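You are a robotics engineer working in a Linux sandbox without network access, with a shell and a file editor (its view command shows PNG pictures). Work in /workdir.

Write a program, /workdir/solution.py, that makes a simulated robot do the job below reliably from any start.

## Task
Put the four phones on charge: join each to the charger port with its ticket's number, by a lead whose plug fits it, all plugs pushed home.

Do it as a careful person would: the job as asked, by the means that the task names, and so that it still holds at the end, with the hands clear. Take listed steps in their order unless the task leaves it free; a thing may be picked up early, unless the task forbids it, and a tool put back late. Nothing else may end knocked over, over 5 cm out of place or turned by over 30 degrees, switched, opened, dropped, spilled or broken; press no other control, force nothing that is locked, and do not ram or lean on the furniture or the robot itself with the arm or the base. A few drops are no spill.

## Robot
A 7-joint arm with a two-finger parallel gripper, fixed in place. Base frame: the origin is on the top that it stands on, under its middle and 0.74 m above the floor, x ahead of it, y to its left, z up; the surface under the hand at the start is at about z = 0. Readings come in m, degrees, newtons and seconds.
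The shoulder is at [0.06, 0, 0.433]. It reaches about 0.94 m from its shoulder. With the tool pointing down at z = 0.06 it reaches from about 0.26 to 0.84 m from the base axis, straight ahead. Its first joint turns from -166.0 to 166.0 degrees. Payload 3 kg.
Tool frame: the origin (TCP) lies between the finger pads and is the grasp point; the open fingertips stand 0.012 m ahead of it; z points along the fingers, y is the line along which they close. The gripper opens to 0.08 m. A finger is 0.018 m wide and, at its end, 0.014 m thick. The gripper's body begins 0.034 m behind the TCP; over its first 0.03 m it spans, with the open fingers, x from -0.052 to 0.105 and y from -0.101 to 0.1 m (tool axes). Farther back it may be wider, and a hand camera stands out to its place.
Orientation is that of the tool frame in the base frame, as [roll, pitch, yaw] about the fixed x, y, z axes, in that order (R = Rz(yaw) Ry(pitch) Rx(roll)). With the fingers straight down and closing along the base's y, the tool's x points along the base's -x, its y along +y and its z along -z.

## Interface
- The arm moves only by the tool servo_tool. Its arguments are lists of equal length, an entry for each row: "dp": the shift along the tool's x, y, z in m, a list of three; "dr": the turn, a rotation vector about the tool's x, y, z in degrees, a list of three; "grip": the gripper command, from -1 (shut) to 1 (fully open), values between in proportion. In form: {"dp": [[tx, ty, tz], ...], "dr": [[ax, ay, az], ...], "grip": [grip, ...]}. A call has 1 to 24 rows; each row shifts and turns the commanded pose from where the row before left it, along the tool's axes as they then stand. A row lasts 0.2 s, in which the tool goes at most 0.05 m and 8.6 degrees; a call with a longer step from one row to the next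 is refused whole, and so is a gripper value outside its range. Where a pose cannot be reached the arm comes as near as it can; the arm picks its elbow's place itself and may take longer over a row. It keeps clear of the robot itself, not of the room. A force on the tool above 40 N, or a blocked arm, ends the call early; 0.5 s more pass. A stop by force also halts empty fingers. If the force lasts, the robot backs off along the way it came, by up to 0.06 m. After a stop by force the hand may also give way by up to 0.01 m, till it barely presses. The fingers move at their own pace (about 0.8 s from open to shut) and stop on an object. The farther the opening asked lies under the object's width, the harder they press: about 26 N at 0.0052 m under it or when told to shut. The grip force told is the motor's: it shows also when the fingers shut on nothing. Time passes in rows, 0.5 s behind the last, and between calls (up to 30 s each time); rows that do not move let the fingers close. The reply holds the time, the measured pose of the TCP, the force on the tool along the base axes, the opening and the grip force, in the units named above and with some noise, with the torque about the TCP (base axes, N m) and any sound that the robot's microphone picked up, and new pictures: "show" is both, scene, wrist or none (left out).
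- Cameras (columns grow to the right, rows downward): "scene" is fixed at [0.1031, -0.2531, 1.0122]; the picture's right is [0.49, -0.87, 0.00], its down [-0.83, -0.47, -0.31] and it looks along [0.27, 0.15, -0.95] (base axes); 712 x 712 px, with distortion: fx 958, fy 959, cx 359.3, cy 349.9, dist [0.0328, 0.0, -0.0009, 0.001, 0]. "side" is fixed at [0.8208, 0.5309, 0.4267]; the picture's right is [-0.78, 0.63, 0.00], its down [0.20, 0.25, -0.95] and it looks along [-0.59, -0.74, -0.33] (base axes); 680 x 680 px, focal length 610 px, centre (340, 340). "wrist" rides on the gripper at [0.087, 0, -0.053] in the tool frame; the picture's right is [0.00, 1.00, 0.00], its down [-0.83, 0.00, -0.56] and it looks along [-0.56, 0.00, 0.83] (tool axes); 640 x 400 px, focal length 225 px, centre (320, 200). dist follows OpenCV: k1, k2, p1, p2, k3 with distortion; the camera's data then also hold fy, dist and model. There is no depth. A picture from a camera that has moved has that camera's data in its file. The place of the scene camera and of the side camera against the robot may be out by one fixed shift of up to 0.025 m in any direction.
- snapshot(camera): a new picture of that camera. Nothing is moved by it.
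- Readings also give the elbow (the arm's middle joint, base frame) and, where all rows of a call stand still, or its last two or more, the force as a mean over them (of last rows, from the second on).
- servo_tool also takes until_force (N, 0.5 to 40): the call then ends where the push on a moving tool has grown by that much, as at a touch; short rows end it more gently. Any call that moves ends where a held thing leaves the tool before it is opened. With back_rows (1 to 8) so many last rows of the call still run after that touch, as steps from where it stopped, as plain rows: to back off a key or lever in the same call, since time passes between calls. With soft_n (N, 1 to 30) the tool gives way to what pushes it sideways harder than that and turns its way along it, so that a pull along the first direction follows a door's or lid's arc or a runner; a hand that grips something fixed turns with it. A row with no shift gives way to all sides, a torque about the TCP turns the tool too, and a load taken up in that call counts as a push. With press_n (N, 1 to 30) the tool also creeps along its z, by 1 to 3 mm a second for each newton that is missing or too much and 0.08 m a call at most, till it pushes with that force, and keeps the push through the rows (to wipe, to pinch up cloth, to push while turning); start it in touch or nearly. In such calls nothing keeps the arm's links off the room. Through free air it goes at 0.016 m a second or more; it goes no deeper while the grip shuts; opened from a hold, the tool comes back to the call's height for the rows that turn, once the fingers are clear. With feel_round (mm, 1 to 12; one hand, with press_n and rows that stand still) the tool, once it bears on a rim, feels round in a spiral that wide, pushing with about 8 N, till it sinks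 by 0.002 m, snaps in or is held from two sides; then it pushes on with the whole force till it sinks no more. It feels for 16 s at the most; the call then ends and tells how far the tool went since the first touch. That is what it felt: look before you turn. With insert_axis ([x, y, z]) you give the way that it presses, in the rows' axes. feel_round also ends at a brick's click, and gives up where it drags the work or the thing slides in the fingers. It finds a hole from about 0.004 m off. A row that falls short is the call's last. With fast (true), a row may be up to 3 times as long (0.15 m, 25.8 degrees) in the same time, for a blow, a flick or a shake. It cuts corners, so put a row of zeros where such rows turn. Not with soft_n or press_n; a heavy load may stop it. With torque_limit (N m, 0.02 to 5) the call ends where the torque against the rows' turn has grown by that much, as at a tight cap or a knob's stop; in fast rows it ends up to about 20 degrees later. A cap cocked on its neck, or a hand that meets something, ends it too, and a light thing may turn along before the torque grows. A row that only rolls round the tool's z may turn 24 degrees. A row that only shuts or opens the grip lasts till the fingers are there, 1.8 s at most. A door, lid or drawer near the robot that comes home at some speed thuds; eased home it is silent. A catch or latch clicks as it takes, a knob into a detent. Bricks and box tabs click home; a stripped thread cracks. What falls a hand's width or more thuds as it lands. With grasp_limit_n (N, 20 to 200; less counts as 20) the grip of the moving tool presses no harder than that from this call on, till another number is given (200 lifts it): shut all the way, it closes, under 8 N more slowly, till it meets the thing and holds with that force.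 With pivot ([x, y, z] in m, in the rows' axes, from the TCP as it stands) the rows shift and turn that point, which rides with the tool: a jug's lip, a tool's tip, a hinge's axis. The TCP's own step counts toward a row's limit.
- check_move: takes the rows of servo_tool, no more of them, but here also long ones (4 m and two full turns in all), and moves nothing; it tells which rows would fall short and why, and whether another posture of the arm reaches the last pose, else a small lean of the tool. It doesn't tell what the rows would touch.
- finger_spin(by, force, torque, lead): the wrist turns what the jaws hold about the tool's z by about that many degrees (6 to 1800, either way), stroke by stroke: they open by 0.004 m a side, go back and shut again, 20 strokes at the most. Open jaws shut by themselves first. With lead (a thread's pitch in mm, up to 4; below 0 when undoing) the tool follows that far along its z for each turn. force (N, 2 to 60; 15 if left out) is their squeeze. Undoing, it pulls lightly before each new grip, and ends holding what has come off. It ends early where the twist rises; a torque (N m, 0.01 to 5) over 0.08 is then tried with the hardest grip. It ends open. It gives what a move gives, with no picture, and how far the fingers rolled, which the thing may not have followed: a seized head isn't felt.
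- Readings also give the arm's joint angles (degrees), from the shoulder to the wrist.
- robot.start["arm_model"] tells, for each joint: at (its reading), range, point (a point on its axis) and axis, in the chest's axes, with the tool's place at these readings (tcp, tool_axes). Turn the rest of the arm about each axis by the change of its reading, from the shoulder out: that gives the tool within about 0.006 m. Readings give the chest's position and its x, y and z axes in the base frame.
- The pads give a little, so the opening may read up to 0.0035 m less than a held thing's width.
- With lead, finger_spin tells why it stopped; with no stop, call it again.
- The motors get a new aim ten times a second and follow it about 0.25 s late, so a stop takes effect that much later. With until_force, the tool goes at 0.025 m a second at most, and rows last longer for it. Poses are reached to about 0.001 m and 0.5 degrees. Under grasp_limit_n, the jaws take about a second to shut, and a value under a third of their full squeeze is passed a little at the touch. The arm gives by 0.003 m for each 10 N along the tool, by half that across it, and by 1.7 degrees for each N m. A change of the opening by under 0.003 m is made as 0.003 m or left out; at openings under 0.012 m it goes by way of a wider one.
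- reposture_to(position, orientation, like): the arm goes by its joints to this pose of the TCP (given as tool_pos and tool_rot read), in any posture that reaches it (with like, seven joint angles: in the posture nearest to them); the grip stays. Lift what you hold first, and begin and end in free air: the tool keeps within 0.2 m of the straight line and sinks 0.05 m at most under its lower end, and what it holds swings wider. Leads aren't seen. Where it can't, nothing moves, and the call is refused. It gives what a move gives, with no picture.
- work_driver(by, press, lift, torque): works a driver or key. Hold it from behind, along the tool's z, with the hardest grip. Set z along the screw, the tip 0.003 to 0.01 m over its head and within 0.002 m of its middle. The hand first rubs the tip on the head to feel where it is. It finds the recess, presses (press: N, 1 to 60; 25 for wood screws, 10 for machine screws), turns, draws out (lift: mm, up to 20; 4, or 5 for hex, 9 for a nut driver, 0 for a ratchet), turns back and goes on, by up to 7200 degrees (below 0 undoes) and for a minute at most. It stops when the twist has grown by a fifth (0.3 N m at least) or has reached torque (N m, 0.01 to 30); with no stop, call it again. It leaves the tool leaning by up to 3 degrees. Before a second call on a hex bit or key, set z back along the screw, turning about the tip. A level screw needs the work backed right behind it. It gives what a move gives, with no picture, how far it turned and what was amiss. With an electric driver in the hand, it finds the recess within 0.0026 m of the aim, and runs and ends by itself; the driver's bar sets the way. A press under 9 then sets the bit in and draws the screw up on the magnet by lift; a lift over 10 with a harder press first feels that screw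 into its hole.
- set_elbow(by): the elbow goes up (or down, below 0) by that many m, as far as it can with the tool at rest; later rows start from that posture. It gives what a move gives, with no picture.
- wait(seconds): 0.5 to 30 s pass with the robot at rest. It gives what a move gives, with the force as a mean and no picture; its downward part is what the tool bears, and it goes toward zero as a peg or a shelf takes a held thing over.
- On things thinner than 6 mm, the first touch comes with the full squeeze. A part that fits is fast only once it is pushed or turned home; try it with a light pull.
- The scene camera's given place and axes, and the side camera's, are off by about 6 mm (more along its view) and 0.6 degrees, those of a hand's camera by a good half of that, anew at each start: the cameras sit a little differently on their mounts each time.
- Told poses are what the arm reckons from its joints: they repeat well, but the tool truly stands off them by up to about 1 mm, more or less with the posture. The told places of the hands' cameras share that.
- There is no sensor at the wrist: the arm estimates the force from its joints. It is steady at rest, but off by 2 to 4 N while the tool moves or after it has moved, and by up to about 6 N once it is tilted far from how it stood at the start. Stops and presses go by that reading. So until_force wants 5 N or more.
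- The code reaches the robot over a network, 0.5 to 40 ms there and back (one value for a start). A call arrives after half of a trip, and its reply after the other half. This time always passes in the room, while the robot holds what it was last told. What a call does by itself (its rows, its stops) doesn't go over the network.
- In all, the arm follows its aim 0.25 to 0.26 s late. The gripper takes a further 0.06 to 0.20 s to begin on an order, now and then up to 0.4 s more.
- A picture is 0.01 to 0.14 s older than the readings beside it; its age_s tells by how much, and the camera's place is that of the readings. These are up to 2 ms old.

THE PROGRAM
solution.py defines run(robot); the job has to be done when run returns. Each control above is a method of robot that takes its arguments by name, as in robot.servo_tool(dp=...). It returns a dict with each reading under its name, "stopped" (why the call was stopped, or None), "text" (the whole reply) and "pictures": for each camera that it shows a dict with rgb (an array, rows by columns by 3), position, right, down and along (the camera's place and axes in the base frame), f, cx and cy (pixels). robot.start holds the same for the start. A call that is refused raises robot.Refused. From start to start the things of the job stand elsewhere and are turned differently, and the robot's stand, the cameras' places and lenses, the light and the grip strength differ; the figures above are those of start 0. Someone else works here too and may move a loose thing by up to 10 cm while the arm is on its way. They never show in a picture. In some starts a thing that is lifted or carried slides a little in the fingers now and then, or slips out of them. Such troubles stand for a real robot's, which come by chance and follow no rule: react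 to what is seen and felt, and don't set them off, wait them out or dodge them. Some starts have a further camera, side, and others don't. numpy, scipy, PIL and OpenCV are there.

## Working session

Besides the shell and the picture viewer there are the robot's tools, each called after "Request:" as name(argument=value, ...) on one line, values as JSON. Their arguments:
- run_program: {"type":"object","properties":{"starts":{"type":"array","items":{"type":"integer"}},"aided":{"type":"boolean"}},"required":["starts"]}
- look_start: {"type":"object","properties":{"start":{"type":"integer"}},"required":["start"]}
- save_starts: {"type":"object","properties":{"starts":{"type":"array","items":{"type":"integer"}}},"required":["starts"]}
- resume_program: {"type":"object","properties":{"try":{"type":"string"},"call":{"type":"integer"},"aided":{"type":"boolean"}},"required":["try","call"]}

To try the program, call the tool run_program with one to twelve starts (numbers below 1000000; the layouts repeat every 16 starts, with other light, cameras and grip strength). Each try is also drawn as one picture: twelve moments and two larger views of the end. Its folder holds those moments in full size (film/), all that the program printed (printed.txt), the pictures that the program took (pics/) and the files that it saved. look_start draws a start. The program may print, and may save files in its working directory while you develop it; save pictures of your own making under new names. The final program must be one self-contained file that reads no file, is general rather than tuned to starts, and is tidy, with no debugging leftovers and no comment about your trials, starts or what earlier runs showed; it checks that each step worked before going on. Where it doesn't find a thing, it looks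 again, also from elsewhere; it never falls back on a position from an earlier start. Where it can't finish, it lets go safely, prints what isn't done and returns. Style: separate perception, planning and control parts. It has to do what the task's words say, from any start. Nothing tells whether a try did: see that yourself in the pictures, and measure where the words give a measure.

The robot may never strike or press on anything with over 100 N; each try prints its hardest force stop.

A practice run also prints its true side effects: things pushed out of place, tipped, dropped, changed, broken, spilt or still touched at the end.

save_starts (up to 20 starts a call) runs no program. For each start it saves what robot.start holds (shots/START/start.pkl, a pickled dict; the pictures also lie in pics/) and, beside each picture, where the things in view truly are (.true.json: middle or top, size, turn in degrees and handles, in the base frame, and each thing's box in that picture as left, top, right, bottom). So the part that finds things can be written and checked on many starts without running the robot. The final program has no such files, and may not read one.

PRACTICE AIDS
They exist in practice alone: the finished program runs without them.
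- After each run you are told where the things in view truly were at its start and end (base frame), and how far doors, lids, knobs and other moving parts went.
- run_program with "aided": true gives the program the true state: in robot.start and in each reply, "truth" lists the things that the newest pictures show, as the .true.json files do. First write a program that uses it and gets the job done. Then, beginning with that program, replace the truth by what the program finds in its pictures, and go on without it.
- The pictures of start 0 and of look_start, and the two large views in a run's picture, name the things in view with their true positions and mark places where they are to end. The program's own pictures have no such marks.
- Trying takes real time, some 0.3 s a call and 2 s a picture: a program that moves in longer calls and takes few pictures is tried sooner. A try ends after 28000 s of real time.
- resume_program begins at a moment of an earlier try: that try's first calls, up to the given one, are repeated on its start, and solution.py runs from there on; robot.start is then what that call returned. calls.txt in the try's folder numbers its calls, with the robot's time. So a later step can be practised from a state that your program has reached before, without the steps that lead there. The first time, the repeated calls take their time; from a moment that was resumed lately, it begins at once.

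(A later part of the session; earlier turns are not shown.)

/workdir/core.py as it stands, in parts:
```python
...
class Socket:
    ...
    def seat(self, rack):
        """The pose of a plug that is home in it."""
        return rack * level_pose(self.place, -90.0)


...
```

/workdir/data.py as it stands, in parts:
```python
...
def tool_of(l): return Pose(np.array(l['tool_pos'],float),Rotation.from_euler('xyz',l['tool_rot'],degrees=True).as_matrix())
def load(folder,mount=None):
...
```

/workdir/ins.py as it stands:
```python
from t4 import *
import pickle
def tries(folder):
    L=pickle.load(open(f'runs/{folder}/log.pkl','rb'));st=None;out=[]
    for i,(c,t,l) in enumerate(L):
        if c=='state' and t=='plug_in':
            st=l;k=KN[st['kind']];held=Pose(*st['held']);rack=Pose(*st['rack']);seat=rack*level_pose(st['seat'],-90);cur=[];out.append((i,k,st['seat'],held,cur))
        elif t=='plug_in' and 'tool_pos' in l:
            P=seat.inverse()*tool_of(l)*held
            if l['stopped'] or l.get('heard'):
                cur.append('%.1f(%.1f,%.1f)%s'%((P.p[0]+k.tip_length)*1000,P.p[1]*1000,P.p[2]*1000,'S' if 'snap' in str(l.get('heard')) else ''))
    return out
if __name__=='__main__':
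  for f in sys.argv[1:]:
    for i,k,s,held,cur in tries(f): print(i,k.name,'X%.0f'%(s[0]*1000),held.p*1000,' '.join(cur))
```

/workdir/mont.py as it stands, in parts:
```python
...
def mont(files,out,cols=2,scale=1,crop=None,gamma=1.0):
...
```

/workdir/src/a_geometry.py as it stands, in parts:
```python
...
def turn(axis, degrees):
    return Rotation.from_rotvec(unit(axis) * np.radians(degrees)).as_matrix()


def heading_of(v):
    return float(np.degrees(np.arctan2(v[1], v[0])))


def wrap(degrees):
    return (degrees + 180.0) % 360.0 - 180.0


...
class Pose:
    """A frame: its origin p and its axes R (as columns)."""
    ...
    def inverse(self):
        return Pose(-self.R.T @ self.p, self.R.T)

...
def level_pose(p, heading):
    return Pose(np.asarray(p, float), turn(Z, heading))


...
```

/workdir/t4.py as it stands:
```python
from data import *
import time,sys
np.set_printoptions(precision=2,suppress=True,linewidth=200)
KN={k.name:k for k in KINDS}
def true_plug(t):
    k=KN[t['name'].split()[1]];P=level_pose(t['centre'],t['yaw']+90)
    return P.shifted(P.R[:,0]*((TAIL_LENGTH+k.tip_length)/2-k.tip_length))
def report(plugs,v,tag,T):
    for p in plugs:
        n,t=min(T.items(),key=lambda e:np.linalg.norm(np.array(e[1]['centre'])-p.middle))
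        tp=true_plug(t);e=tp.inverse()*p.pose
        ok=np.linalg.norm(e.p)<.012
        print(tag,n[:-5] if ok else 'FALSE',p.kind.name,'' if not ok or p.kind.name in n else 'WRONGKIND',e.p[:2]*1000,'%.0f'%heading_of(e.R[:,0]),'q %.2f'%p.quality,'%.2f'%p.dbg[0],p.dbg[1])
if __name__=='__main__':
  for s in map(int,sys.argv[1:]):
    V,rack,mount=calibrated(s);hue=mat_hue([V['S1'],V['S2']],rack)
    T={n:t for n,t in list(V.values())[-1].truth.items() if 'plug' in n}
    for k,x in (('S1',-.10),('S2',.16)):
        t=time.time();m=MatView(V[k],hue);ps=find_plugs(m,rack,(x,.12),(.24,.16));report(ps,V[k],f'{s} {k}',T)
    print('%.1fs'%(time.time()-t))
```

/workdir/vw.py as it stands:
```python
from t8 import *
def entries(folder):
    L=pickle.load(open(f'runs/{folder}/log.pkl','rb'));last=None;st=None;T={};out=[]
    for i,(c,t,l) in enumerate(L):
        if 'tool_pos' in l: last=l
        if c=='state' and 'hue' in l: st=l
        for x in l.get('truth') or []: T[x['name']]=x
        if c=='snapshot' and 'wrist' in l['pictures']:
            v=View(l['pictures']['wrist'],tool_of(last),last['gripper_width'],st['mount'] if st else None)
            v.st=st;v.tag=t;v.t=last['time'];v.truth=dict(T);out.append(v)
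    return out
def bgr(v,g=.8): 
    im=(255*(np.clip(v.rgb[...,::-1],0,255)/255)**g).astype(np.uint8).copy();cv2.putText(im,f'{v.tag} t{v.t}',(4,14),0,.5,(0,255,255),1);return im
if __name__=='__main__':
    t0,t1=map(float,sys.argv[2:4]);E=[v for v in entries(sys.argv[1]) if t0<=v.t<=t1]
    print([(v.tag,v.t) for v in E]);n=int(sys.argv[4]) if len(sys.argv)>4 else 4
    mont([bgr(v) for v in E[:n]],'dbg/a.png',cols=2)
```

Request:
run_program(starts=[20,19,16], aided=true)

```text
start 20: the program ran to its end; ended at 355 s after 287 calls; force stops 0; side effects: none; picture: runs/010_start20/film.png
truly, at the start (base frame, m): black charging lead middle [0.697, 0.353, 0.002]; black wide plug middle [0.662, 0.235, 0.004], turned 176.0 degrees; black round plug middle [0.717, 0.229, 0.004], turned 176.0 degrees; white charging lead middle [0.508, 0.368, 0.002]; white wide plug middle [0.481, 0.248, 0.004], turned -179.0 degrees; white flat plug middle [0.537, 0.25, 0.004], turned -179.0 degrees; grey charging lead middle [0.324, 0.321, 0.002]; grey wide plug middle [0.371, 0.207, 0.004], turned -171.0 degrees; grey round plug middle [0.316, 0.196, 0.004], turned -171.0 degrees; orange charging lead middle [0.194, 0.396, 0.002]; orange wide plug middle [0.256, 0.29, 0.004], turned -163.0 degrees; orange flat plug middle [0.202, 0.274, 0.004], turned -163.0 degrees; blue customer phone middle [0.558, 0.079, 0.035], turned 180.0 degrees; black customer phone middle [0.637, 0.066, 0.035], turned 180.0 degrees; red customer phone middle [0.322, 0.079, 0.035], turned 180.0 degrees; white customer phone middle [0.243, 0.066, 0.035], turned 180.0 degrees
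truly, at the end (base frame, m): black charging lead middle [0.515, 0.263, 0.017]; black wide plug middle [0.491, 0.146, 0.039], turned -180.0 degrees; black round plug middle [0.558, 0.144, 0.035], turned -180.0 degrees; white charging lead middle [0.358, 0.251, 0.026]; white wide plug middle [0.457, 0.147, 0.039], turned -1.0 degrees; white flat plug middle [0.243, 0.147, 0.035], turned 180.0 degrees; grey charging lead middle [0.366, 0.263, 0.016]; grey wide plug middle [0.389, 0.147, 0.039], turned -180.0 degrees; grey round plug middle [0.322, 0.144, 0.035], turned 180.0 degrees; orange charging lead middle [0.531, 0.232, 0.025]; orange wide plug middle [0.423, 0.147, 0.039], turned 180.0 degrees; orange flat plug middle [0.638, 0.147, 0.035], turned 180.0 degrees; black customer phone middle [0.637, 0.066, 0.035], turned 180.0 degrees; blue customer phone middle [0.558, 0.079, 0.035], turned -180.0 degrees; red customer phone middle [0.322, 0.079, 0.035], turned 180.0 degrees; white customer phone middle [0.243, 0.066, 0.035], turned 180.0 degrees
All four phones are joined to their ports.

start 19: the program ran to its end; ended at 2267 s after 1162 calls; force stops 2, the hardest at 40 N; side effects: none; picture: runs/010_start19/film.png
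truly, at the start (base frame, m): black charging lead middle [0.617, 0.203, 0.002]; black wide plug middle [0.661, 0.088, 0.004], turned -146.0 degrees; black round plug middle [0.709, 0.117, 0.004], turned -146.0 degrees; white charging lead middle [0.429, 0.323, 0.002]; white wide plug middle [0.406, 0.202, 0.004], turned -177.0 degrees; white flat plug middle [0.462, 0.206, 0.004], turned -177.0 degrees; grey charging lead middle [0.327, 0.284, 0.003]; grey wide plug middle [0.304, 0.163, 0.004], turned 156.0 degrees; grey round plug middle [0.252, 0.184, 0.004], turned 156.0 degrees; orange charging lead middle [0.32, 0.349, 0.002]; orange wide plug middle [0.302, 0.227, 0.004], turned 158.0 degrees; orange flat plug middle [0.25, 0.249, 0.004], turned 158.0 degrees; blue customer phone middle [0.508, 0.029, 0.035], turned 180.0 degrees; black customer phone middle [0.587, 0.016, 0.035], turned 180.0 degrees; red customer phone middle [0.272, 0.029, 0.035], turned 180.0 degrees; white customer phone middle [0.193, 0.016, 0.035], turned 180.0 degrees
truly, at the end (base frame, m): black charging lead middle [0.447, 0.203, 0.013]; black wide plug middle [0.441, 0.097, 0.039], turned 180.0 degrees; black round plug middle [0.508, 0.094, 0.035], turned -180.0 degrees; white charging lead middle [0.273, 0.2, 0.014]; white wide plug middle [0.378, 0.122, 0.007], turned -146.0 degrees; white flat plug middle [0.193, 0.098, 0.035], turned 180.0 degrees; grey charging lead middle [0.414, 0.165, 0.017]; grey wide plug middle [0.339, 0.097, 0.039], turned 0.0 degrees; grey round plug middle [0.452, 0.285, 0.006], turned 160.0 degrees; orange charging lead middle [0.487, 0.186, 0.021]; orange wide plug middle [0.373, 0.097, 0.039], turned 179.0 degrees; orange flat plug middle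 [0.587, 0.099, 0.034], turned -180.0 degrees; black customer phone middle [0.587, 0.016, 0.035], turned -180.0 degrees; blue customer phone middle [0.509, 0.029, 0.035], turned 180.0 degrees; red customer phone middle [0.272, 0.029, 0.035], turned 180.0 degrees; white customer phone middle [0.193, 0.016, 0.035], turned -180.0 degrees
Not done: no plug is home in port 2, the phone with ticket 4.

start 16: the program ran to its end; ended at 877 s after 521 calls; force stops 2, the hardest at 40 N; side effects: none; picture: runs/010_start16/film.png
truly, at the start (base frame, m): black charging lead middle [0.655, -0.286, 0.002]; black wide plug middle [0.534, -0.306, 0.004], turned 112.0 degrees; black round plug middle [0.553, -0.359, 0.004], turned 112.0 degrees; white charging lead middle [0.533, -0.089, 0.003]; white wide plug middle [0.467, -0.193, 0.004], turned 159.0 degrees; white flat plug middle [0.52, -0.21, 0.004], turned 159.0 degrees; grey charging lead middle [0.528, -0.054, 0.003]; grey wide plug middle [0.434, -0.148, 0.005], turned 122.0 degrees; grey round plug middle [0.416, -0.084, 0.004], turned 130.0 degrees; orange charging lead middle [0.289, 0.096, 0.002]; orange wide plug middle [0.265, -0.024, 0.004], turned 155.0 degrees; orange flat plug middle [0.214, 0.001, 0.004], turned 155.0 degrees; blue customer phone middle [0.38, -0.339, 0.035], turned 135.0 degrees; red customer phone middle [0.213, -0.172, 0.035], turned 135.0 degrees; black customer phone middle [0.427, -0.404, 0.035], turned 135.0 degrees
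truly, at the end (base frame, m): black charging lead middle [0.478, -0.177, 0.015]; black wide plug middle [0.38, -0.243, 0.039], turned 135.0 degrees; black round plug middle [0.426, -0.293, 0.035], turned 135.0 degrees; white charging lead middle [0.355, -0.068, 0.021]; white wide plug middle [0.356, -0.219, 0.039], turned -45.0 degrees; white flat plug middle [0.206, -0.068, 0.035], turned 135.0 degrees; grey charging lead middle [0.459, -0.115, 0.012]; grey wide plug middle [0.308, -0.171, 0.038], turned 136.0 degrees; grey round plug middle [0.419, -0.083, 0.004], turned 131.0 degrees; orange charging lead middle [0.468, -0.209, 0.022]; orange wide plug middle [0.332, -0.195, 0.038], turned 134.0 degrees; orange flat plug middle [0.484, -0.346, 0.035], turned 135.0 degrees; black customer phone middle [0.426, -0.403, 0.035], turned 135.0 degrees; blue customer phone middle [0.38, -0.339, 0.035], turned 135.0 degrees; red customer phone middle [0.213, -0.172, 0.035], turned 135.0 degrees; white customer phone middle [0.148, -0.126, 0.035], turned 135.0 degrees
Not done: no plug is home in the phone with ticket 4.
```

```bash
cd /workdir && ls runs/010_start19 runs/009_start19; python3 ins.py 010_start20 010_start19 010_start16; cat > sm.py <<'E'
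import sys,re
for f in sys.argv[1:]:
    print('==',f);line=''
    for l in open(f'runs/{f}/log.txt'):
        l=l.strip()
        if l.startswith('>> advance'):
            print(line);m=re.match(r'>> advance \[End\((\w+),(.*)\)\] call (\d+) t (.*)',l);line=f'{m[3]} t{float(m[4]):.0f} {m[1]}{m[2]}:'
        elif l.startswith('>>'): line+=' '+l.split()[1].upper()
        elif l.startswith('<< find '): line+=' '+(re.sub(r'.*Plug\(\w+,\[(.*), [\d.]+\],(.*)\)\]',r'(\1 \2)',l) if 'Plug' in l else 'NOTFOUND')
        elif l.startswith('<< take'): line+=' '+re.sub(r'<< take \[Grip\(lean (.*),cost.*= (.*)',r'take[\1]=\2',l)
        elif l.startswith('<< plug_in'): line+=' in='+l.split()[-1]
        elif l.startswith('<< draw_out'): line+=' out'+('=None' if 'None' in l else '')
        elif l.startswith('<< carry'): line+=' carry=False'
        elif l.startswith('<< roll_for') and '0.0000' not in l.split()[-1][:6]: line+=' '+l[3:]
        elif 'passed its limit' in l or 'blocked' in l: line+=' !!FORCE(%s %s)'%tuple(l.split()[:2])
        elif 'left the' in l or 'slid' in l: line+=' !!SLIP(%s)'%l.split()[0]
    print(line)
E
python3 sm.py 010_start19 010_start16
```

```text
runs/009_start19:
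calls.txt
film
film.png
log.pkl
log.txt
pics
printed.txt
solution.py

runs/010_start19:
calls.txt
film
film.png
log.pkl
log.txt
pics
printed.txt
solution.py
28 flat X197 [12.06 -0.   11.83] 0.6(3.3,-0.1) -0.6(0.2,-0.1) 2.8(-0.5,0.1) 7.1(-0.9,0.4)S
57 flat X-197 [30.03 -0.3  11.93] 1.1(3.2,0.1) 3.0(0.4,-0.2) 7.8(0.7,-0.1)S
79 wide X17 [12.02 -0.   12.13] 0.2(3.3,-0.3) 2.4(0.3,1.0) 9.7(0.0,0.8)S
105 wide X-51 [10.74  0.   15.99] 0.6(3.4,-0.0) 1.6(0.4,-0.1) 11.2(0.3,1.2)S
128 round X-118 [12.09 -0.01 11.63] 1.1(3.1,0.2) 9.6(0.1,-0.1) 15.2(0.4,0.1)S
153 wide X51 [12.04  0.   11.93] 0.1(2.6,0.1) 1.5(-0.2,0.0) 9.0(-0.0,0.3)S
176 round X118 [12.08 -0.   11.63] 1.2(3.1,0.3) 9.8(-0.3,0.2) 15.2(-0.1,0.2)S
202 wide X-17 [12.01  0.   12.13] -0.6(3.4,-0.3) 0.7(0.4,0.4) 8.6(0.2,0.5)S
225 flat X196 [10.74 -0.   15.99] 0.3(3.6,-0.3) 0.8(-0.6,-0.1) 0.7(-0.7,-0.4) 1.6(1.7,-0.0) 6.6(1.0,0.0)S
32 flat X197 [12.04  0.01 11.93] 0.9(3.2,-0.5) 1.4(0.5,0.6) 3.1(-1.3,0.1) 7.5(-0.7,0.2)S
60 flat X-197 [29.98 -0.44 12.14] -0.3(3.5,-0.2) 1.1(0.1,-0.1) 6.1(0.4,-0.2)S
367 wide X-51 [12.06 -0.   11.73] 0.7(3.0,0.2) 0.7(0.1,0.6) 2.4(-0.9,0.6) 9.9(-0.8,0.5)S
544 wide X51 [12.05  0.   11.83] 1.3(3.9,-0.2) 2.9(-0.1,0.9) 3.2(-0.2,0.9) 3.5(-0.3,0.9) 3.5(-0.0,0.9) 2.0(-1.2,0.7) 1.3(1.2,-0.6) 1.2(0.3,-2.4) 1.2(-0.0,1.0) 1.4(-2.9,-0.5) 1.1(2.0,0.3) 1.6(-0.5,1.7) 1.3(0.0,-3.3)
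614 wide X51 [12.05 -0.   11.83] 0.1(3.2,-0.4) -0.0(-0.1,0.6) -0.1(-0.7,0.3) 0.4(1.8,-0.4) 0.1(0.0,-1.7) 1.6(-0.1,0.5) 9.3(-0.1,0.7)S
661 round X118 [12.14  0.   11.23] 1.3(3.6,-0.8) 2.2(-0.2,-0.3) 14.4(-0.2,0.9)S 14.4(-0.2,0.9) 14.4(-0.2,0.9)
718 wide X-17 [12.06  0.   11.83] 0.8(3.0,-0.0) 0.6(-0.6,0.4) 0.5(-1.0,-0.0) 0.8(1.7,-0.6) 1.1(0.1,-0.9) 1.1(0.1,1.7) 0.8(-2.4,-0.3) 1.0(1.9,-0.3) 0.9(-0.3,2.6) 1.5(0.2,-2.6) 2.9(0.0,-1.9) 5.3(-0.6,-1.6) 5.9(0.1,-1.5)
782 wide X-17 [12.04  0.   11.93] 0.3(3.0,-0.4) 0.7(0.3,-0.5) 0.9(-1.3,-0.6) 0.5(1.1,-0.1) 0.1(-0.2,-0.9) 0.6(-0.1,1.4) 0.3(-2.1,0.3) 0.4(1.8,0.3) 0.4(-0.2,2.9) 0.3(0.1,-3.3)
849 wide X-17 [12.07 -0.   11.73] 0.2(2.9,-0.6) 1.3(-0.0,1.0) 7.0(-0.3,0.4) 9.0(-0.1,0.4)S
878 flat X197 [12.04 -0.   11.93] 2.6(2.4,-0.0) 1.6(0.3,0.2) 2.7(-1.1,-0.9) 3.4(-0.3,-0.3) 3.4(-0.6,-0.2) 3.6(-0.5,-0.1) 1.6(1.6,-0.7) 1.7(0.4,-1.1) 3.0(0.0,0.7) 3.0(-0.0,1.1) 3.0(-0.1,1.4) 3.0(-0.3,1.2) 2.7(-2.4,-0.5) 2.8(-2.3,-0.2) 2.6(-2.5,0.4) 2.6(-2.1,0.0) 2.9(2.1,0.4) 2.9(2.4,0.8) 2.8(2.2,0.9) 2.8(2.6,0.8) 2.7(-0.1,3.2) 2.7(0.1,3.2) 2.8(0.1,3.4) 2.9(-0.0,3.6) 2.8(-0.6,-3.4) 2.8(-0.6,-3.3) 3.1(-0.5,-1.3) 8.1(0.1,-1.4)S
28 flat X197 [12.05  0.   11.83] 1.0(2.9,-0.8) 3.1(0.1,0.4) 7.7(-0.0,0.2)S
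52 flat X-197 [29.79 -0.01 12.62] -0.1(4.0,-0.1) 0.9(0.5,-0.5) 6.3(1.1,-0.5)S
77 wide X17 [12.03 -0.   11.93] -0.0(3.2,-0.0) 1.8(0.0,-0.6) 9.4(-0.1,-0.2)S
102 wide X51 [12.03  0.   11.93] 0.9(3.2,-0.5) 0.4(-0.7,0.1) 2.3(-0.3,-0.0) 10.2(-0.2,0.1)S
131 round X118 [12.15  0.   11.14] 1.3(3.1,-0.5) 10.6(-0.1,0.4) 15.5(-0.2,0.5)S
201 wide X-51 [12.07  0.   11.73] -0.8(3.4,-0.1) -0.9(0.0,0.2) -0.2(-0.9,-0.4) -1.0(1.2,-0.6) 0.8(0.1,-1.2) 6.1(0.1,-1.1)S 9.1(0.1,-1.6)
379 wide X-17 [12.12 -0.   11.33] 0.2(3.4,0.1) 1.0(-0.0,0.5) 0.4(-1.1,0.1) 0.1(1.3,-0.2) 2.3(0.0,-1.3) 4.1(0.0,-1.3) 7.9(-0.2,-1.0)S 10.2(-0.2,-0.7)
421 flat X197 [ 8.13  0.   19.05] 1.3(3.1,0.1) 2.5(0.3,0.4) 7.8(-0.4,0.0)S
== 010_start19
 roll_for [phone 2] = -38.0000
39 t47 flat[14, -6]: (0.4635, 0.2061 -87,q0.94) !!FORCE(49 touch_mat) take[8,h-87,along 0]=0.0010 in=True
73 t101 flat[14, -6]: out in=True
97 t130 wide[14, -6]: NOTFOUND TOW take[6,h-121,along 3]=None
133 t203 wide[14, -6]: NOTFOUND TOW take[6,h-121,along 3]=None
169 t285 wide[14, -6]: NOTFOUND TOW take[6,h-121,along 3]=None
205 t376 wide[14, -6]: NOTFOUND TOW take[6,h-120,along 5]=None
241 t461 wide[14, -6]: NOTFOUND TOW take[6,h-126,along 3]=0.0000
278 t547 wide[11, -4]: NOTFOUND TOW (0.2536, 0.1886 -114,q0.93) take[6,h13,along 3]=0.0000
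323 t672 wide[11, -4]: NOTFOUND TOW NOTFOUND
371 t812 wide[11, -4]: NOTFOUND TOW NOTFOUND
422 t968 wide[11, -4]: NOTFOUND TOW NOTFOUND
470 t1116 wide[11, -4]: (0.2803, 0.1742 -135,q0.93) take[8,h-135,along 0]=0.0008 in=True
524 t1237 round[11, -4]: NOTFOUND TOW take[6,h58,along 9]=0.0002
560 t1322 round[11, -4]: NOTFOUND TOW take[6,h59,along 7]=None
594 t1401 round[11, -4]: NOTFOUND TOW take[6,h-131,along 9]=None
627 t1475 round[11, -4]: NOTFOUND TOW take[6,h59,along 9]=0.0000
661 t1550 round[11, -4]: NOTFOUND TOW take[6,h57,along 1]=0.0000
698 t1633 wide[6, -5]: (0.6621, 0.0892 -56,q0.97) TOW take[6,h-58,along 7]=0.0000
716 t1660 wide[6, -5]: (0.7122, 0.2606 -81,q0.98) take[8,h-81,along 0]=0.0009 in=False LAY_DOWN
789 t1743 wide[6, -5]: (0.5082, 0.1671 -94,q0.98) take[8,h-94,along 0]=0.0009 in=True
839 t1798 round[6, -5]: (0.6452, 0.1747 -31,q0.97) take[8,h-31,along 0]=0.0008 in=True
867 t1834 wide[10, -12]: NOTFOUND TOW (0.2498, 0.2501 -110,q0.72) take[6,h94,along 17]=0.0002
906 t1928 wide[10, -12]: (0.3469, 0.2471 -151,q0.89) take[8,h-151,along 0]=0.0009 in=False LAY_DOWN
977 t2027 wide[10, -12]: (0.5454, 0.2134 -71,q0.98) !!FORCE(987 touch_mat) take[8,h-71,along 0]=0.0010 in=False LAY_DOWN
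1047 t2104 wide[10, -12]: (0.3462, 0.2141 -112,q0.98) take[8,h-112,along 0]=0.0008 in=True
1079 t2147 flat[10, -12]: (0.2909, 0.3056 -176,q0.96) take[8,h-176,along 0]=0.0010 in=True
== 010_start16
 roll_for [phone 2] = -22.0000
29 t18 flat[14, -6]: (0.5217, -0.2093 -111,q0.96) take[8,h-111,along 0]=0.0009 in=True
59 t68 flat[14, -6]: out in=True
80 t94 wide[14, -6]: (0.4467, -0.1904 -97,q0.97) take[8,h-97,along 0]=0.0010 in=True
108 t128 wide[7, -5]: (0.5356, -0.3045 -158,q0.98) take[8,h-158,along 0]=0.0010 in=True
140 t165 round[7, -5]: (0.554, -0.3549 -112,q0.97) take[8,h-112,along 0]=0.0007 in=True
167 t198 wide[11, -4]: (0.4068, -0.1154 -158,q0.74) TOW take[6,h-157,along 9]=0.0000
184 t219 wide[11, -4]: (0.3588, -0.015 -148,q0.78) TOW take[6,h-151,along 7]=-0.0001
204 t253 wide[11, -4]: (0.4849, -0.0908 -125,q0.78) TOW take[6,h-124,along 3]=0.0002
224 t291 wide[11, -4]: (0.5962, -0.1892 -102,q0.98) take[8,h-102,along 0]=0.0008 in=True
266 t341 round[11, -4]: NOTFOUND TOW take[6,h164,along 5]=0.0000
299 t432 round[11, -4]: NOTFOUND TOW !!FORCE(327 touch_mat) take[6,h165,along 5]=0.0001
332 t518 round[11, -4]: NOTFOUND TOW take[6,h167,along 5]=0.0000
365 t607 round[11, -4]: NOTFOUND TOW take[6,h165,along 7]=0.0000
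398 t681 round[11, -4]: NOTFOUND TOW !!FORCE(426 touch_mat) take[6,h166,along 5]=0.0000
431 t758 wide[10, -12]: (0.2659, -0.0227 -115,q0.78) TOW take[6,h-114,along 3]=0.0000
448 t783 wide[10, -12]: (0.3713, 0.0046 -112,q0.88) take[8,h-112,along 0]=0.0004 in=True
493 t838 flat[10, -12]: (0.2164, -0.0019 -166,q0.97) take[32,h-166,along 0]=0.0009 in=True
```

```bash
cd /workdir && python3 - <<'E'
from vw import *
a=entries('010_start19');b=entries('010_start16')
def first(E,t,tag='find'): return next(v for v in E if v.t>=t and v.tag==tag)
mont([bgr(v) for v in (first(a,130),first(a,547),first(a,1237),first(b,198),first(b,341),first(b,758))],'dbg/a.png',cols=2)
E
```

```text
(no output)
```

View /workdir/dbg/a.png

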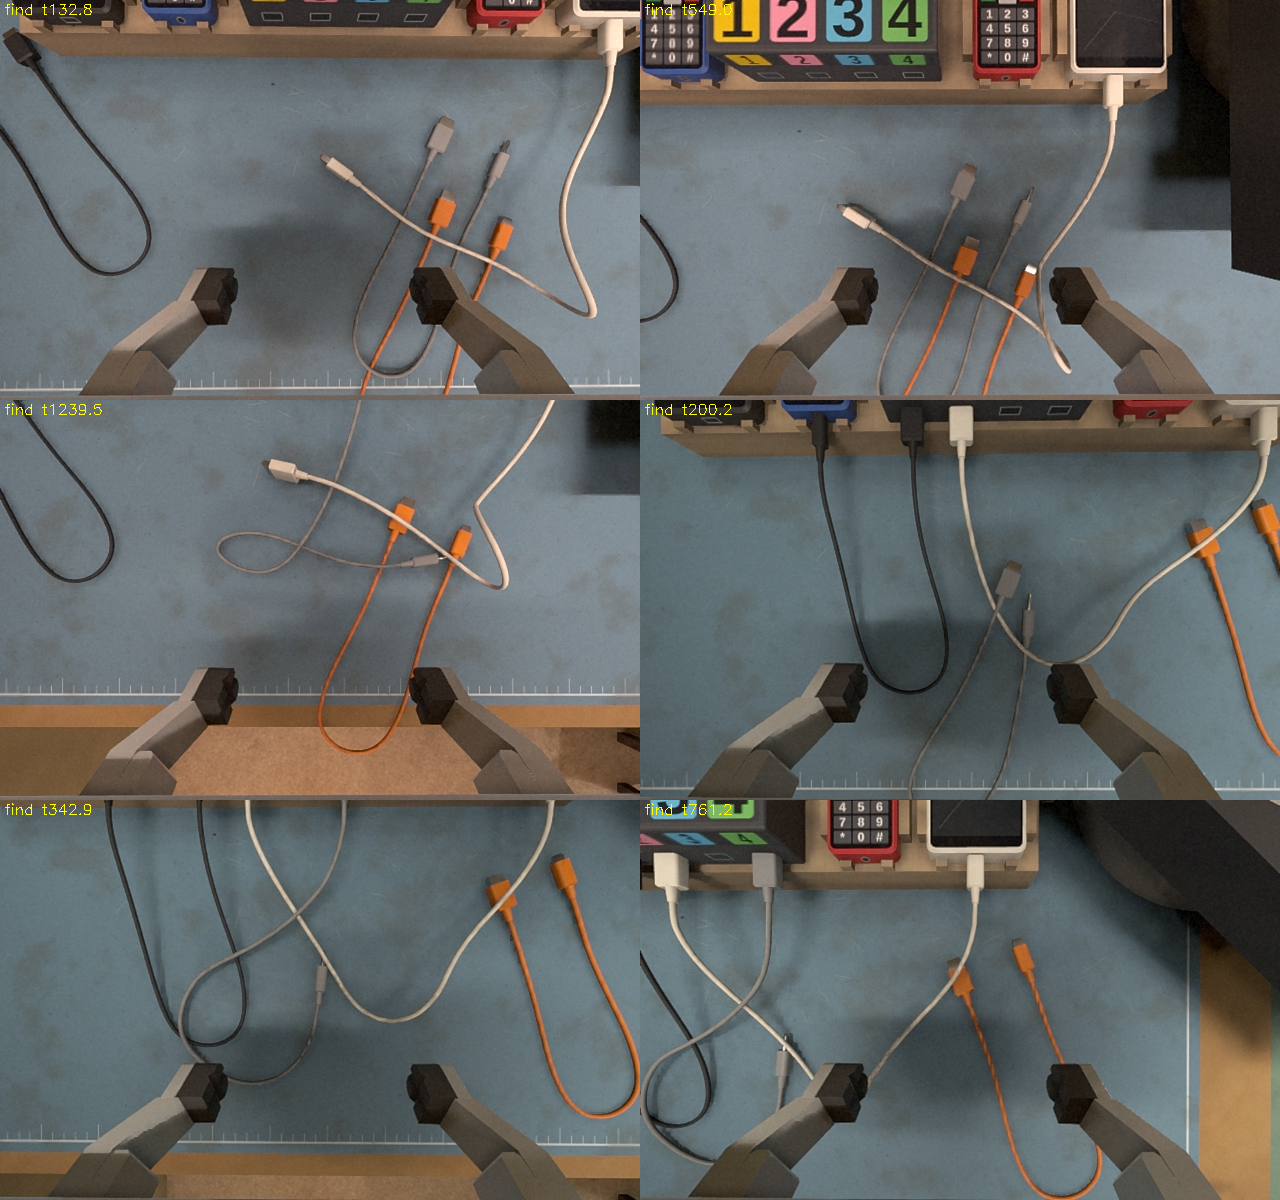

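```bash
cd /workdir && cat > tr.py <<'E'
from vw import *
# tr.py FOLDER name t0 t1 [tags]: the true plug relative to the tool
L=pickle.load(open(f'runs/{sys.argv[1]}/log.pkl','rb'));name=sys.argv[2];t0,t1=map(float,sys.argv[3:5]);tags=sys.argv[5:];last=None;prev=None
for i,(c,t,l) in enumerate(L):
    if 'tool_pos' in l: last=l
    if c=='state' or not t0<=last['time']<=t1 or (tags and t not in tags): continue
    for x in l.get('truth') or []:
        if x['name']==name+' plug':
            P=tool_of(last);rel=np.array(x['centre'])-P.p;h=heading_of(np.cross(Z,P.R[:,1]));rel=turn(Z,-h)@rel*1000
            key=(t,)
            if key!=prev or t in('carry',): print(i,t,last['time'],'rel',np.round(rel,0),'yaw %.0f'%wrap(x['yaw']+90-h),'tilt',x['tilt'],'h %.0f'%(1000*np.diff(x['foot_top_z'])[0]),'z',x['foot_top_z'][0],'w',last['gripper_width'])
            prev=key
E
python3 tr.py 010_start19 'black wide' 1660 1798;python3 tr.py 010_start19 'orange wide' 1928 2147; python3 tr.py 010_start19 'orange flat' 2147 2267
```

```text
533 find 1661.9 rel [  67.   27. -103.] yaw 9 tilt 88 h 10 z 0.0 w 0.0799
535 take 1666.5 rel [  3.  -2. -39.] yaw 0 tilt 88 h 10 z 0.0 w 0.0234
536 touch_mat 1667.3 rel [  2.  -0. -18.] yaw 0 tilt 88 h 10 z 0.0 w 0.0234
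538 take 1670.1 rel [  2.  -0. -10.] yaw 0 tilt 88 h 10 z 0.0 w 0.0234
540 advance 1672.3 rel [  2.  -1. -10.] yaw 0 tilt 88 h 10 z 0.04 w 0.0148
541 carry 1676.0 rel [  3.  -1. -10.] yaw 0 tilt 88 h 11 z 0.047 w 0.0148
543 measure_held 1676.0 rel [  3.  -1. -10.] yaw 0 tilt 88 h 11 z 0.047 w 0.0148
545 plug_in 1677.3 rel [  3.  -1. -10.] yaw 0 tilt 88 h 11 z 0.034 w 0.0148
597 lay_down 1737.9 rel [  3.  -0. -10.] yaw -0 tilt 91 h 9 z 0.056 w 0.0148
598 touch_mat 1739.0 rel [  4.  -1. -10.] yaw -0 tilt 91 h 10 z 0.012 w 0.0148
600 lay_down 1742.2 rel [ 6. -0. -9.] yaw -4 tilt 87 h 11 z -0.001 w 0.0259
603 find 1744.9 rel [  69.    0. -102.] yaw -4 tilt 87 h 11 z -0.001 w 0.0799
605 take 1752.8 rel [  4.  -1. -38.] yaw 0 tilt 87 h 11 z -0.001 w 0.0223
606 touch_mat 1753.6 rel [  4.  -1. -19.] yaw 0 tilt 87 h 11 z -0.001 w 0.0223
608 take 1756.4 rel [  4.  -1. -10.] yaw 0 tilt 87 h 11 z -0.001 w 0.0223
610 advance 1758.6 rel [  4.  -0. -10.] yaw -0 tilt 87 h 10 z 0.04 w 0.0151
611 carry 1760.5 rel [  4.  -1. -10.] yaw 0 tilt 87 h 10 z 0.047 w 0.0151
613 measure_held 1760.5 rel [  4.  -1. -10.] yaw 0 tilt 87 h 10 z 0.047 w 0.0151
615 plug_in 1761.8 rel [  4.  -0. -10.] yaw 0 tilt 87 h 11 z 0.033 w 0.0151
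647 advance 1796.7 rel [  3.  -2. -11.] yaw -0 tilt 89 h 9 z 0.035 w 0.0198
704 find 1933.2 rel [ 147.  -29. -104.] yaw -48 tilt 90 h 8 z 0.0 w 0.0796
709 take 1957.5 rel [  5.   2. -39.] yaw -1 tilt 90 h 8 z 0.0 w 0.023
710 touch_mat 1958.3 rel [  3.   1. -20.] yaw -1 tilt 90 h 8 z 0.0 w 0.023
712 take 1961.2 rel [  4.   1. -11.] yaw -1 tilt 90 h 8 z 0.0 w 0.023
714 advance 1963.4 rel [  3.  -0. -10.] yaw -1 tilt 90 h 9 z 0.04 w 0.0148
715 carry 1967.1 rel [  3.  -0. -10.] yaw -1 tilt 90 h 9 z 0.047 w 0.0148
717 measure_held 1967.1 rel [  3.  -0. -10.] yaw -1 tilt 90 h 9 z 0.047 w 0.0148
719 plug_in 1968.5 rel [  4.  -1. -10.] yaw -1 tilt 90 h 8 z 0.034 w 0.0148
765 lay_down 2021.9 rel [  4.   0. -10.] yaw 0 tilt 99 h 15 z 0.052 w 0.0148
766 touch_mat 2023.0 rel [  3.  -1. -10.] yaw 0 tilt 99 h 15 z 0.01 w 0.0148
768 lay_down 2026.2 rel [23.  4. -9.] yaw 18 tilt 90 h 13 z -0.001 w 0.0256
771 find 2028.8 rel [  87.    6. -102.] yaw 18 tilt 90 h 13 z -0.001 w 0.0796
773 take 2037.6 rel [  3.  -2. -38.] yaw -1 tilt 90 h 13 z -0.001 w 0.0227
774 touch_mat 2038.3 rel [  4.  -2. -18.] yaw -2 tilt 90 h 13 z -0.001 w 0.0227
776 take 2040.9 rel [ 4. -2. -9.] yaw -2 tilt 90 h 13 z -0.001 w 0.0227
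778 advance 2043.1 rel [ 4. -1. -9.] yaw 0 tilt 90 h 12 z 0.04 w 0.0151
779 carry 2046.0 rel [ 4. -1. -9.] yaw 0 tilt 90 h 13 z 0.046 w 0.0151
781 measure_held 2046.0 rel [ 4. -1. -9.] yaw 0 tilt 90 h 13 z 0.046 w 0.0151
783 plug_in 2047.3 rel [ 4. -1. -9.] yaw 0 tilt 90 h 12 z 0.033 w 0.0151
832 lay_down 2098.9 rel [ 4. -1. -8.] yaw -1 tilt 95 h 15 z 0.054 w 0.0151
833 touch_mat 2100.1 rel [ 4. -0. -8.] yaw -2 tilt 95 h 16 z 0.011 w 0.0151
835 lay_down 2103.3 rel [ 7. -0. -9.] yaw -22 tilt 83 h 13 z -0.001 w 0.0259
838 find 2106.1 rel [  70.   -1. -102.] yaw -22 tilt 83 h 13 z -0.001 w 0.0796
840 take 2119.8 rel [  4.   0. -37.] yaw -0 tilt 83 h 13 z -0.001 w 0.023
841 touch_mat 2120.5 rel [  4.   1. -18.] yaw -0 tilt 83 h 13 z -0.001 w 0.023
843 take 2123.5 rel [ 3.  1. -9.] yaw -0 tilt 83 h 13 z -0.001 w 0.023
845 advance 2125.7 rel [ 5. -0. -9.] yaw -0 tilt 84 h 13 z 0.039 w 0.0151
846 carry 2127.8 rel [ 5. -0. -9.] yaw -1 tilt 84 h 13 z 0.047 w 0.0151
848 measure_held 2127.8 rel [ 5. -0. -9.] yaw -1 tilt 84 h 13 z 0.047 w 0.0151
850 plug_in 2129.1 rel [ 4. -1. -9.] yaw 0 tilt 84 h 13 z 0.032 w 0.0151
864 advance 2145.7 rel [ 4. -1. -8.] yaw -0 tilt 86 h 11 z 0.035 w 0.0202
867 find 2148.9 rel [  54.   -6. -104.] yaw -86 tilt 90 h 8 z 0.0 w 0.0799
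869 take 2160.8 rel [  2.   2. -39.] yaw 0 tilt 90 h 8 z 0.0 w 0.0191
870 touch_mat 2161.6 rel [  2.   2. -19.] yaw 0 tilt 90 h 8 z 0.0 w 0.0191
872 take 2164.4 rel [  1.   2. -11.] yaw 0 tilt 90 h 8 z 0.0 w 0.0191
874 advance 2166.7 rel [  1.   0. -11.] yaw -1 tilt 90 h 8 z 0.04 w 0.0108
875 carry 2171.0 rel [  1.  -1. -11.] yaw -1 tilt 90 h 8 z 0.047 w 0.0108
877 measure_held 2171.0 rel [  1.  -1. -11.] yaw -1 tilt 90 h 8 z 0.047 w 0.0108
879 plug_in 2172.5 rel [  1.  -1. -10.] yaw -1 tilt 90 h 7 z 0.031 w 0.0108
942 advance 2263.4 rel [  0.  -0. -10.] yaw -0 tilt 94 h 10 z 0.029 w 0.0133
944  2265.2 rel [  8.  -0. -33.] yaw -0 tilt 94 h 10 z 0.029 w 0.022
```

```bash
cd /workdir && grep -B2 -A1 'passed its limit' runs/010_start19/log.txt runs/010_start16/log.txt -h | cut -c1-140; python3 t8.py 010_start19 3 4 6 7 9 >/dev/null
```

```text
47 take t 71.4 [0.4637, 0.209, 0.0433] [179.7, -7.9, -87.2] F [-0.8, 1.9, 2.3] w 0.0194  
48 touch_mat t 72.1 [0.4634, 0.2092, 0.024] [-179.6, -8.1, -87.3] F [0.3, -1.5, 2.1] w 0.0194  
49 touch_mat t 74.0 [0.4629, 0.2089, 0.0137] [-179.7, -8.1, -87.3] F [1.1, -1.0, 2.4] w 0.0194  stopped in row 8: the force on the tool pass
<< touch_mat  = 0.0006
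--
985 take t 2037.6 [0.5449, 0.2153, 0.0441] [179.9, -8.2, -71.0] F [0.7, 1.2, 1.3] w 0.0227  
986 touch_mat t 2038.3 [0.5444, 0.2164, 0.0237] [180.0, -8.2, -70.5] F [-0.5, 0.4, 4.2] w 0.0227  
987 touch_mat t 2040.2 [0.5445, 0.2165, 0.0138] [-179.9, -8.1, -70.5] F [1.4, 0.4, 2.7] w 0.0227  stopped in row 7: the force on the tool pa
<< touch_mat  = 0.0007
--
325 take t 511.2 [0.4441, -0.1365, 0.0431] [179.9, -6.1, 165.0] F [1.0, -0.4, 2.0] w 0.0129  
326 touch_mat t 511.9 [0.4435, -0.1361, 0.0238] [179.9, -6.1, 165.1] F [0.4, 0.8, 1.2] w 0.0129  
327 touch_mat t 514.0 [0.4427, -0.1362, 0.013] [179.9, -6.1, 165.1] F [0.5, -1.3, 0.3] w 0.0129  stopped in row 8: the force on the tool pas
<< touch_mat  = 0.0001
--
424 take t 751.2 [0.4438, -0.1374, 0.0426] [179.9, -5.9, 165.9] F [0.3, 0.3, 2.0] w 0.0134  
425 touch_mat t 751.9 [0.4424, -0.1371, 0.0235] [179.9, -6.1, 166.0] F [0.8, -0.3, 1.7] w 0.0134  
426 touch_mat t 753.9 [0.443, -0.1372, 0.013] [179.9, -6.1, 166.0] F [-0.1, -1.1, 1.3] w 0.0135  stopped in row 8: the force on the tool pas
<< touch_mat  = 0.0001
```

View /workdir/dbg/a.png

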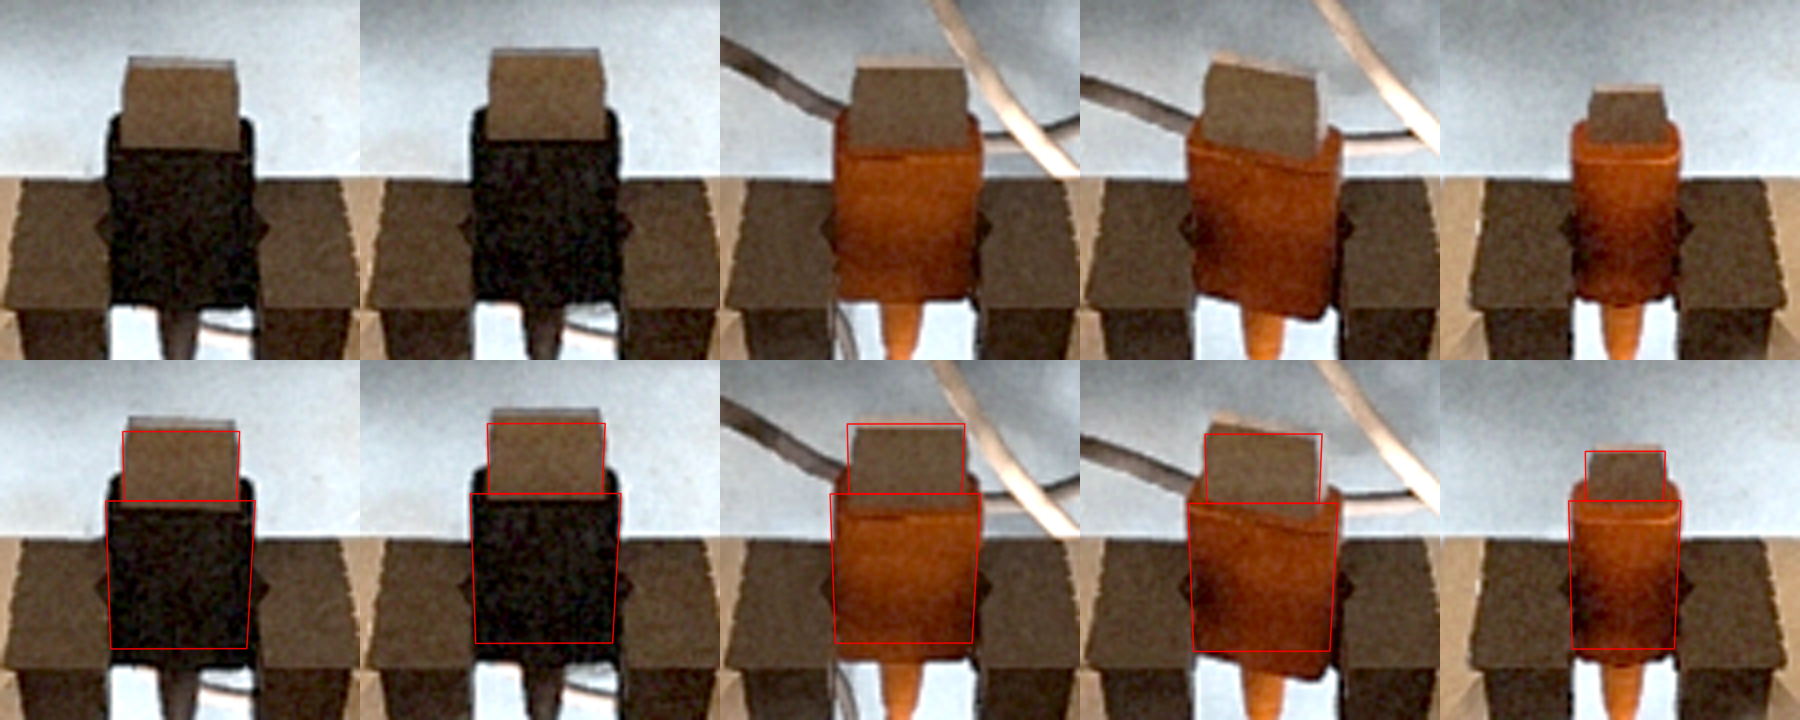

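```bash
cd /workdir && cat > jam.py <<'E'
from vw import *
L=pickle.load(open(f'runs/{sys.argv[1]}/log.pkl','rb'));i0,n=int(sys.argv[2]),int(sys.argv[3])
st=L[i0][2];k=KN[st['kind']];held=Pose(*st['held']);rack=Pose(*st['rack']);seat=rack*level_pose(st['seat'],-90)
for c,t,l in L[i0+1:i0+1+n]:
    if t!='plug_in':break
    P=seat.inverse()*tool_of(l)*held;tip=P(X*k.tip_length)*1000
    x=min((x for x in l.get('truth') or [] if 'plug' in x['name']),key=lambda x:np.linalg.norm(np.array(x['centre'])-tool_of(l).p),default=None)
    print('tip',np.round(tip,1),'rot',np.round(np.degrees(Rotation.from_matrix(P.R).as_rotvec()),1),'F',np.round(seat.R.T@l['wrist_force'],0),'tilt',x and x['tilt'],x and x['foot_top_z'],'STOP' if l['stopped'] else '',l.get('heard') or '')
E
python3 jam.py 010_start19 544 18; echo; python3 jam.py 010_start19 718 16;  python3 - <<'E'
import pickle
L=pickle.load(open('/workdir/runs/010_start19/log.pkl','rb'))
print([l for c,t,l in L[545:560] if l.get('stopped')][2]['text']); print(L[541][2]['finger_force'])
for s in (16,20): print([l['finger_force'] for c,t,l in pickle.load(open(f'/workdir/runs/010_start{s}/log.pkl','rb')) if t=='carry'][:4])
E
```

```text
tip [-10.8   0.7   0.6] rot [-0.3  0.  -0.1] F [-1.  3.  2.] tilt 88 [0.034, 0.045]  
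tip [-3.4  3.4 -0.7] rot [ 0.1  0.2 -0. ] F [-1.  2.  3.] tilt 88 [0.033, 0.043]  
tip [-4.4  3.5  0.5] rot [-0.1 -0.4 -0. ] F [-2.  0.  2.] tilt 88 [0.034, 0.044]  
tip [-3.9  3.1  0. ] rot [0.1 0.3 0.5] F [-1.  1.  2.] tilt 88 [0.034, 0.044]  
tip [-3.9  3.4 -0.1] rot [ 0.1  0.2 -0. ] F [-1.  1.  2.] tilt 88 [0.033, 0.044]  
tip [ 1.3  3.9 -0.2] rot [ 0.1  0.2 -0. ] F [-4.  2.  2.] tilt 88 [0.033, 0.044] STOP 
tip [-4.4  3.7 -0.4] rot [ 0.1  0.2 -0. ] F [-2.  2.  1.] tilt 88 [0.033, 0.044]  
tip [-5.   0.3  0.1] rot [-0.1 -0.4 -0. ] F [-2. -0.  1.] tilt 89 [0.034, 0.044]  
tip [ 2.9 -0.2  0.9] rot [-0.1 -0.4 -0. ] F [-3.  1. -0.] tilt 89 [0.034, 0.045] STOP 
tip [ 3.2 -0.3  0.9] rot [ 0.  -0.  -0.1] F [-5. -1. -0.] tilt 88 [0.034, 0.045] STOP 
tip [ 3.5 -0.3  0.9] rot [-0.2  0.2 -0.1] F [-6. -2.  2.] tilt 88 [0.034, 0.045] STOP 
tip [3.5 0.  0.9] rot [-0.2  0.2  0.1] F [-5.  1.  0.] tilt 88 [0.034, 0.045] STOP 
tip [-4.6 -0.5  0.7] rot [ 0.1 -0.3 -0.4] F [ 1. -0.  2.] tilt 89 [0.034, 0.044]  
tip [-3.8 -0.8 -1. ] rot [-0.1  0.2  0.2] F [-1.  1.  3.] tilt 88 [0.032, 0.043]  
tip [-3.9 -1.3 -0.8] rot [-0.1  0.2  0.2] F [-1. -0.  2.] tilt 88 [0.033, 0.043]  
tip [-4.1 -1.5 -0.6] rot [ 0.1 -0.3  0.2] F [1. 0. 2.] tilt 89 [0.033, 0.043]  
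tip [-4.  -0.7  0.4] rot [ 0.1 -0.3 -0.3] F [1. 0. 2.] tilt 89 [0.034, 0.044]  
tip [ 2.  -1.2  0.7] rot [ 0.1 -0.2 -0.3] F [-2.  0.  4.] tilt 89 [0.034, 0.045] STOP 

tip [-9.9 -0.3 -0.2] rot [-0.2 -0.1 -0.5] F [-1.  1.  4.] tilt 90 [0.034, 0.042]  
tip [-3.7  4.5  0.4] rot [0.1 0.  0.4] F [-2.  2.  2.] tilt 90 [0.034, 0.043]  
tip [-4.4  3.   0.2] rot [ 0.1 -0.  -0.1] F [-2.  1.  2.] tilt 90 [0.034, 0.043]  
tip [-3.7  3.1 -0.1] rot [ 0.1  0.1 -0.1] F [-1. -0.  2.] tilt 90 [0.034, 0.043]  
tip [ 0.8  3.  -0. ] rot [ 0.1 -0.  -0.1] F [-1.  0.  1.] tilt 90 [0.034, 0.043] STOP 
tip [-5.   3.1 -0.2] rot [ 0.1 -0.  -0.1] F [1. 0. 1.] tilt 90 [0.034, 0.042]  
tip [-3.6  0.4 -0.4] rot [ 0.  -0.   0.3] F [-0. -0.  2.] tilt 90 [0.033, 0.042]  
tip [-4.4 -0.7  0.3] rot [ 0.1 -0.  -0.2] F [-1. -1.  0.] tilt 90 [0.034, 0.043]  
tip [-3.9  0.5  0.1] rot [ 0.1  0.1 -0.2] F [-1. -0.  1.] tilt 90 [0.034, 0.043]  
tip [-3.4 -0.4 -0.4] rot [-0.4 -0.2  0.3] F [-1.  0.  2.] tilt 91 [0.034, 0.042]  
tip [ 0.6 -0.6  0.5] rot [-0.4 -0.3  0.3] F [0. 1. 1.] tilt 91 [0.034, 0.043] STOP 
tip [-5.2 -0.4 -0.1] rot [-0.4 -0.2  0.3] F [1. 1. 1.] tilt 91 [0.034, 0.043]  
tip [-4.5 -1.6 -0.3] rot [ 0.1 -0.  -0.2] F [-0.  1.  2.] tilt 91 [0.034, 0.043]  
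tip [ 0.5 -1.1 -0. ] rot [ 0.1 -0.  -0.2] F [-4. -0.  5.] tilt 91 [0.034, 0.043] STOP 
tip [-5.1 -1.5 -0.3] rot [ 0.1 -0.  -0.2] F [-0.  0.  1.] tilt 91 [0.033, 0.043]  
tip [-4.1  1.6 -0.5] rot [0.1 0.1 0.3] F [-1.  2.  1.] tilt 91 [0.033, 0.043]  
time: 1688.6
tool_pos: [0.4416, 0.1066, 0.0494]
tool_rot: [-180.0, -8.0, -90.1]
wrist_force: [-0.6, 4.5, -0.2]
wrist_torque: [-0.04, 0.14, -0.01]
gripper_width: 0.0148
finger_force: 38.8
joint angles: [21.4, 35.0, -9.3, 144.5, -40.4, 3.8, -35.9]
elbow: [0.296, 0.078, 0.645]
joints allow a turn about the tool's z of: [240.0, -200.0]
chest position: [0.0, 0.0001, 0.4332]
chest axes: [[1.0, 0.0, 0.0], [0.0, 1.0, 0.0], [0.0, 0.0, 1.0]]
stops so far: 1, the hardest at 40 N
stopped in row 6: the force on the tool changed by as much as was asked; the commanded pose now lies on the row's line, as far along as the tool got
39.1
[35.1, 35.2, 35.5, 35.5]
[32.4, 31.5, 31.7, 32.0]
```

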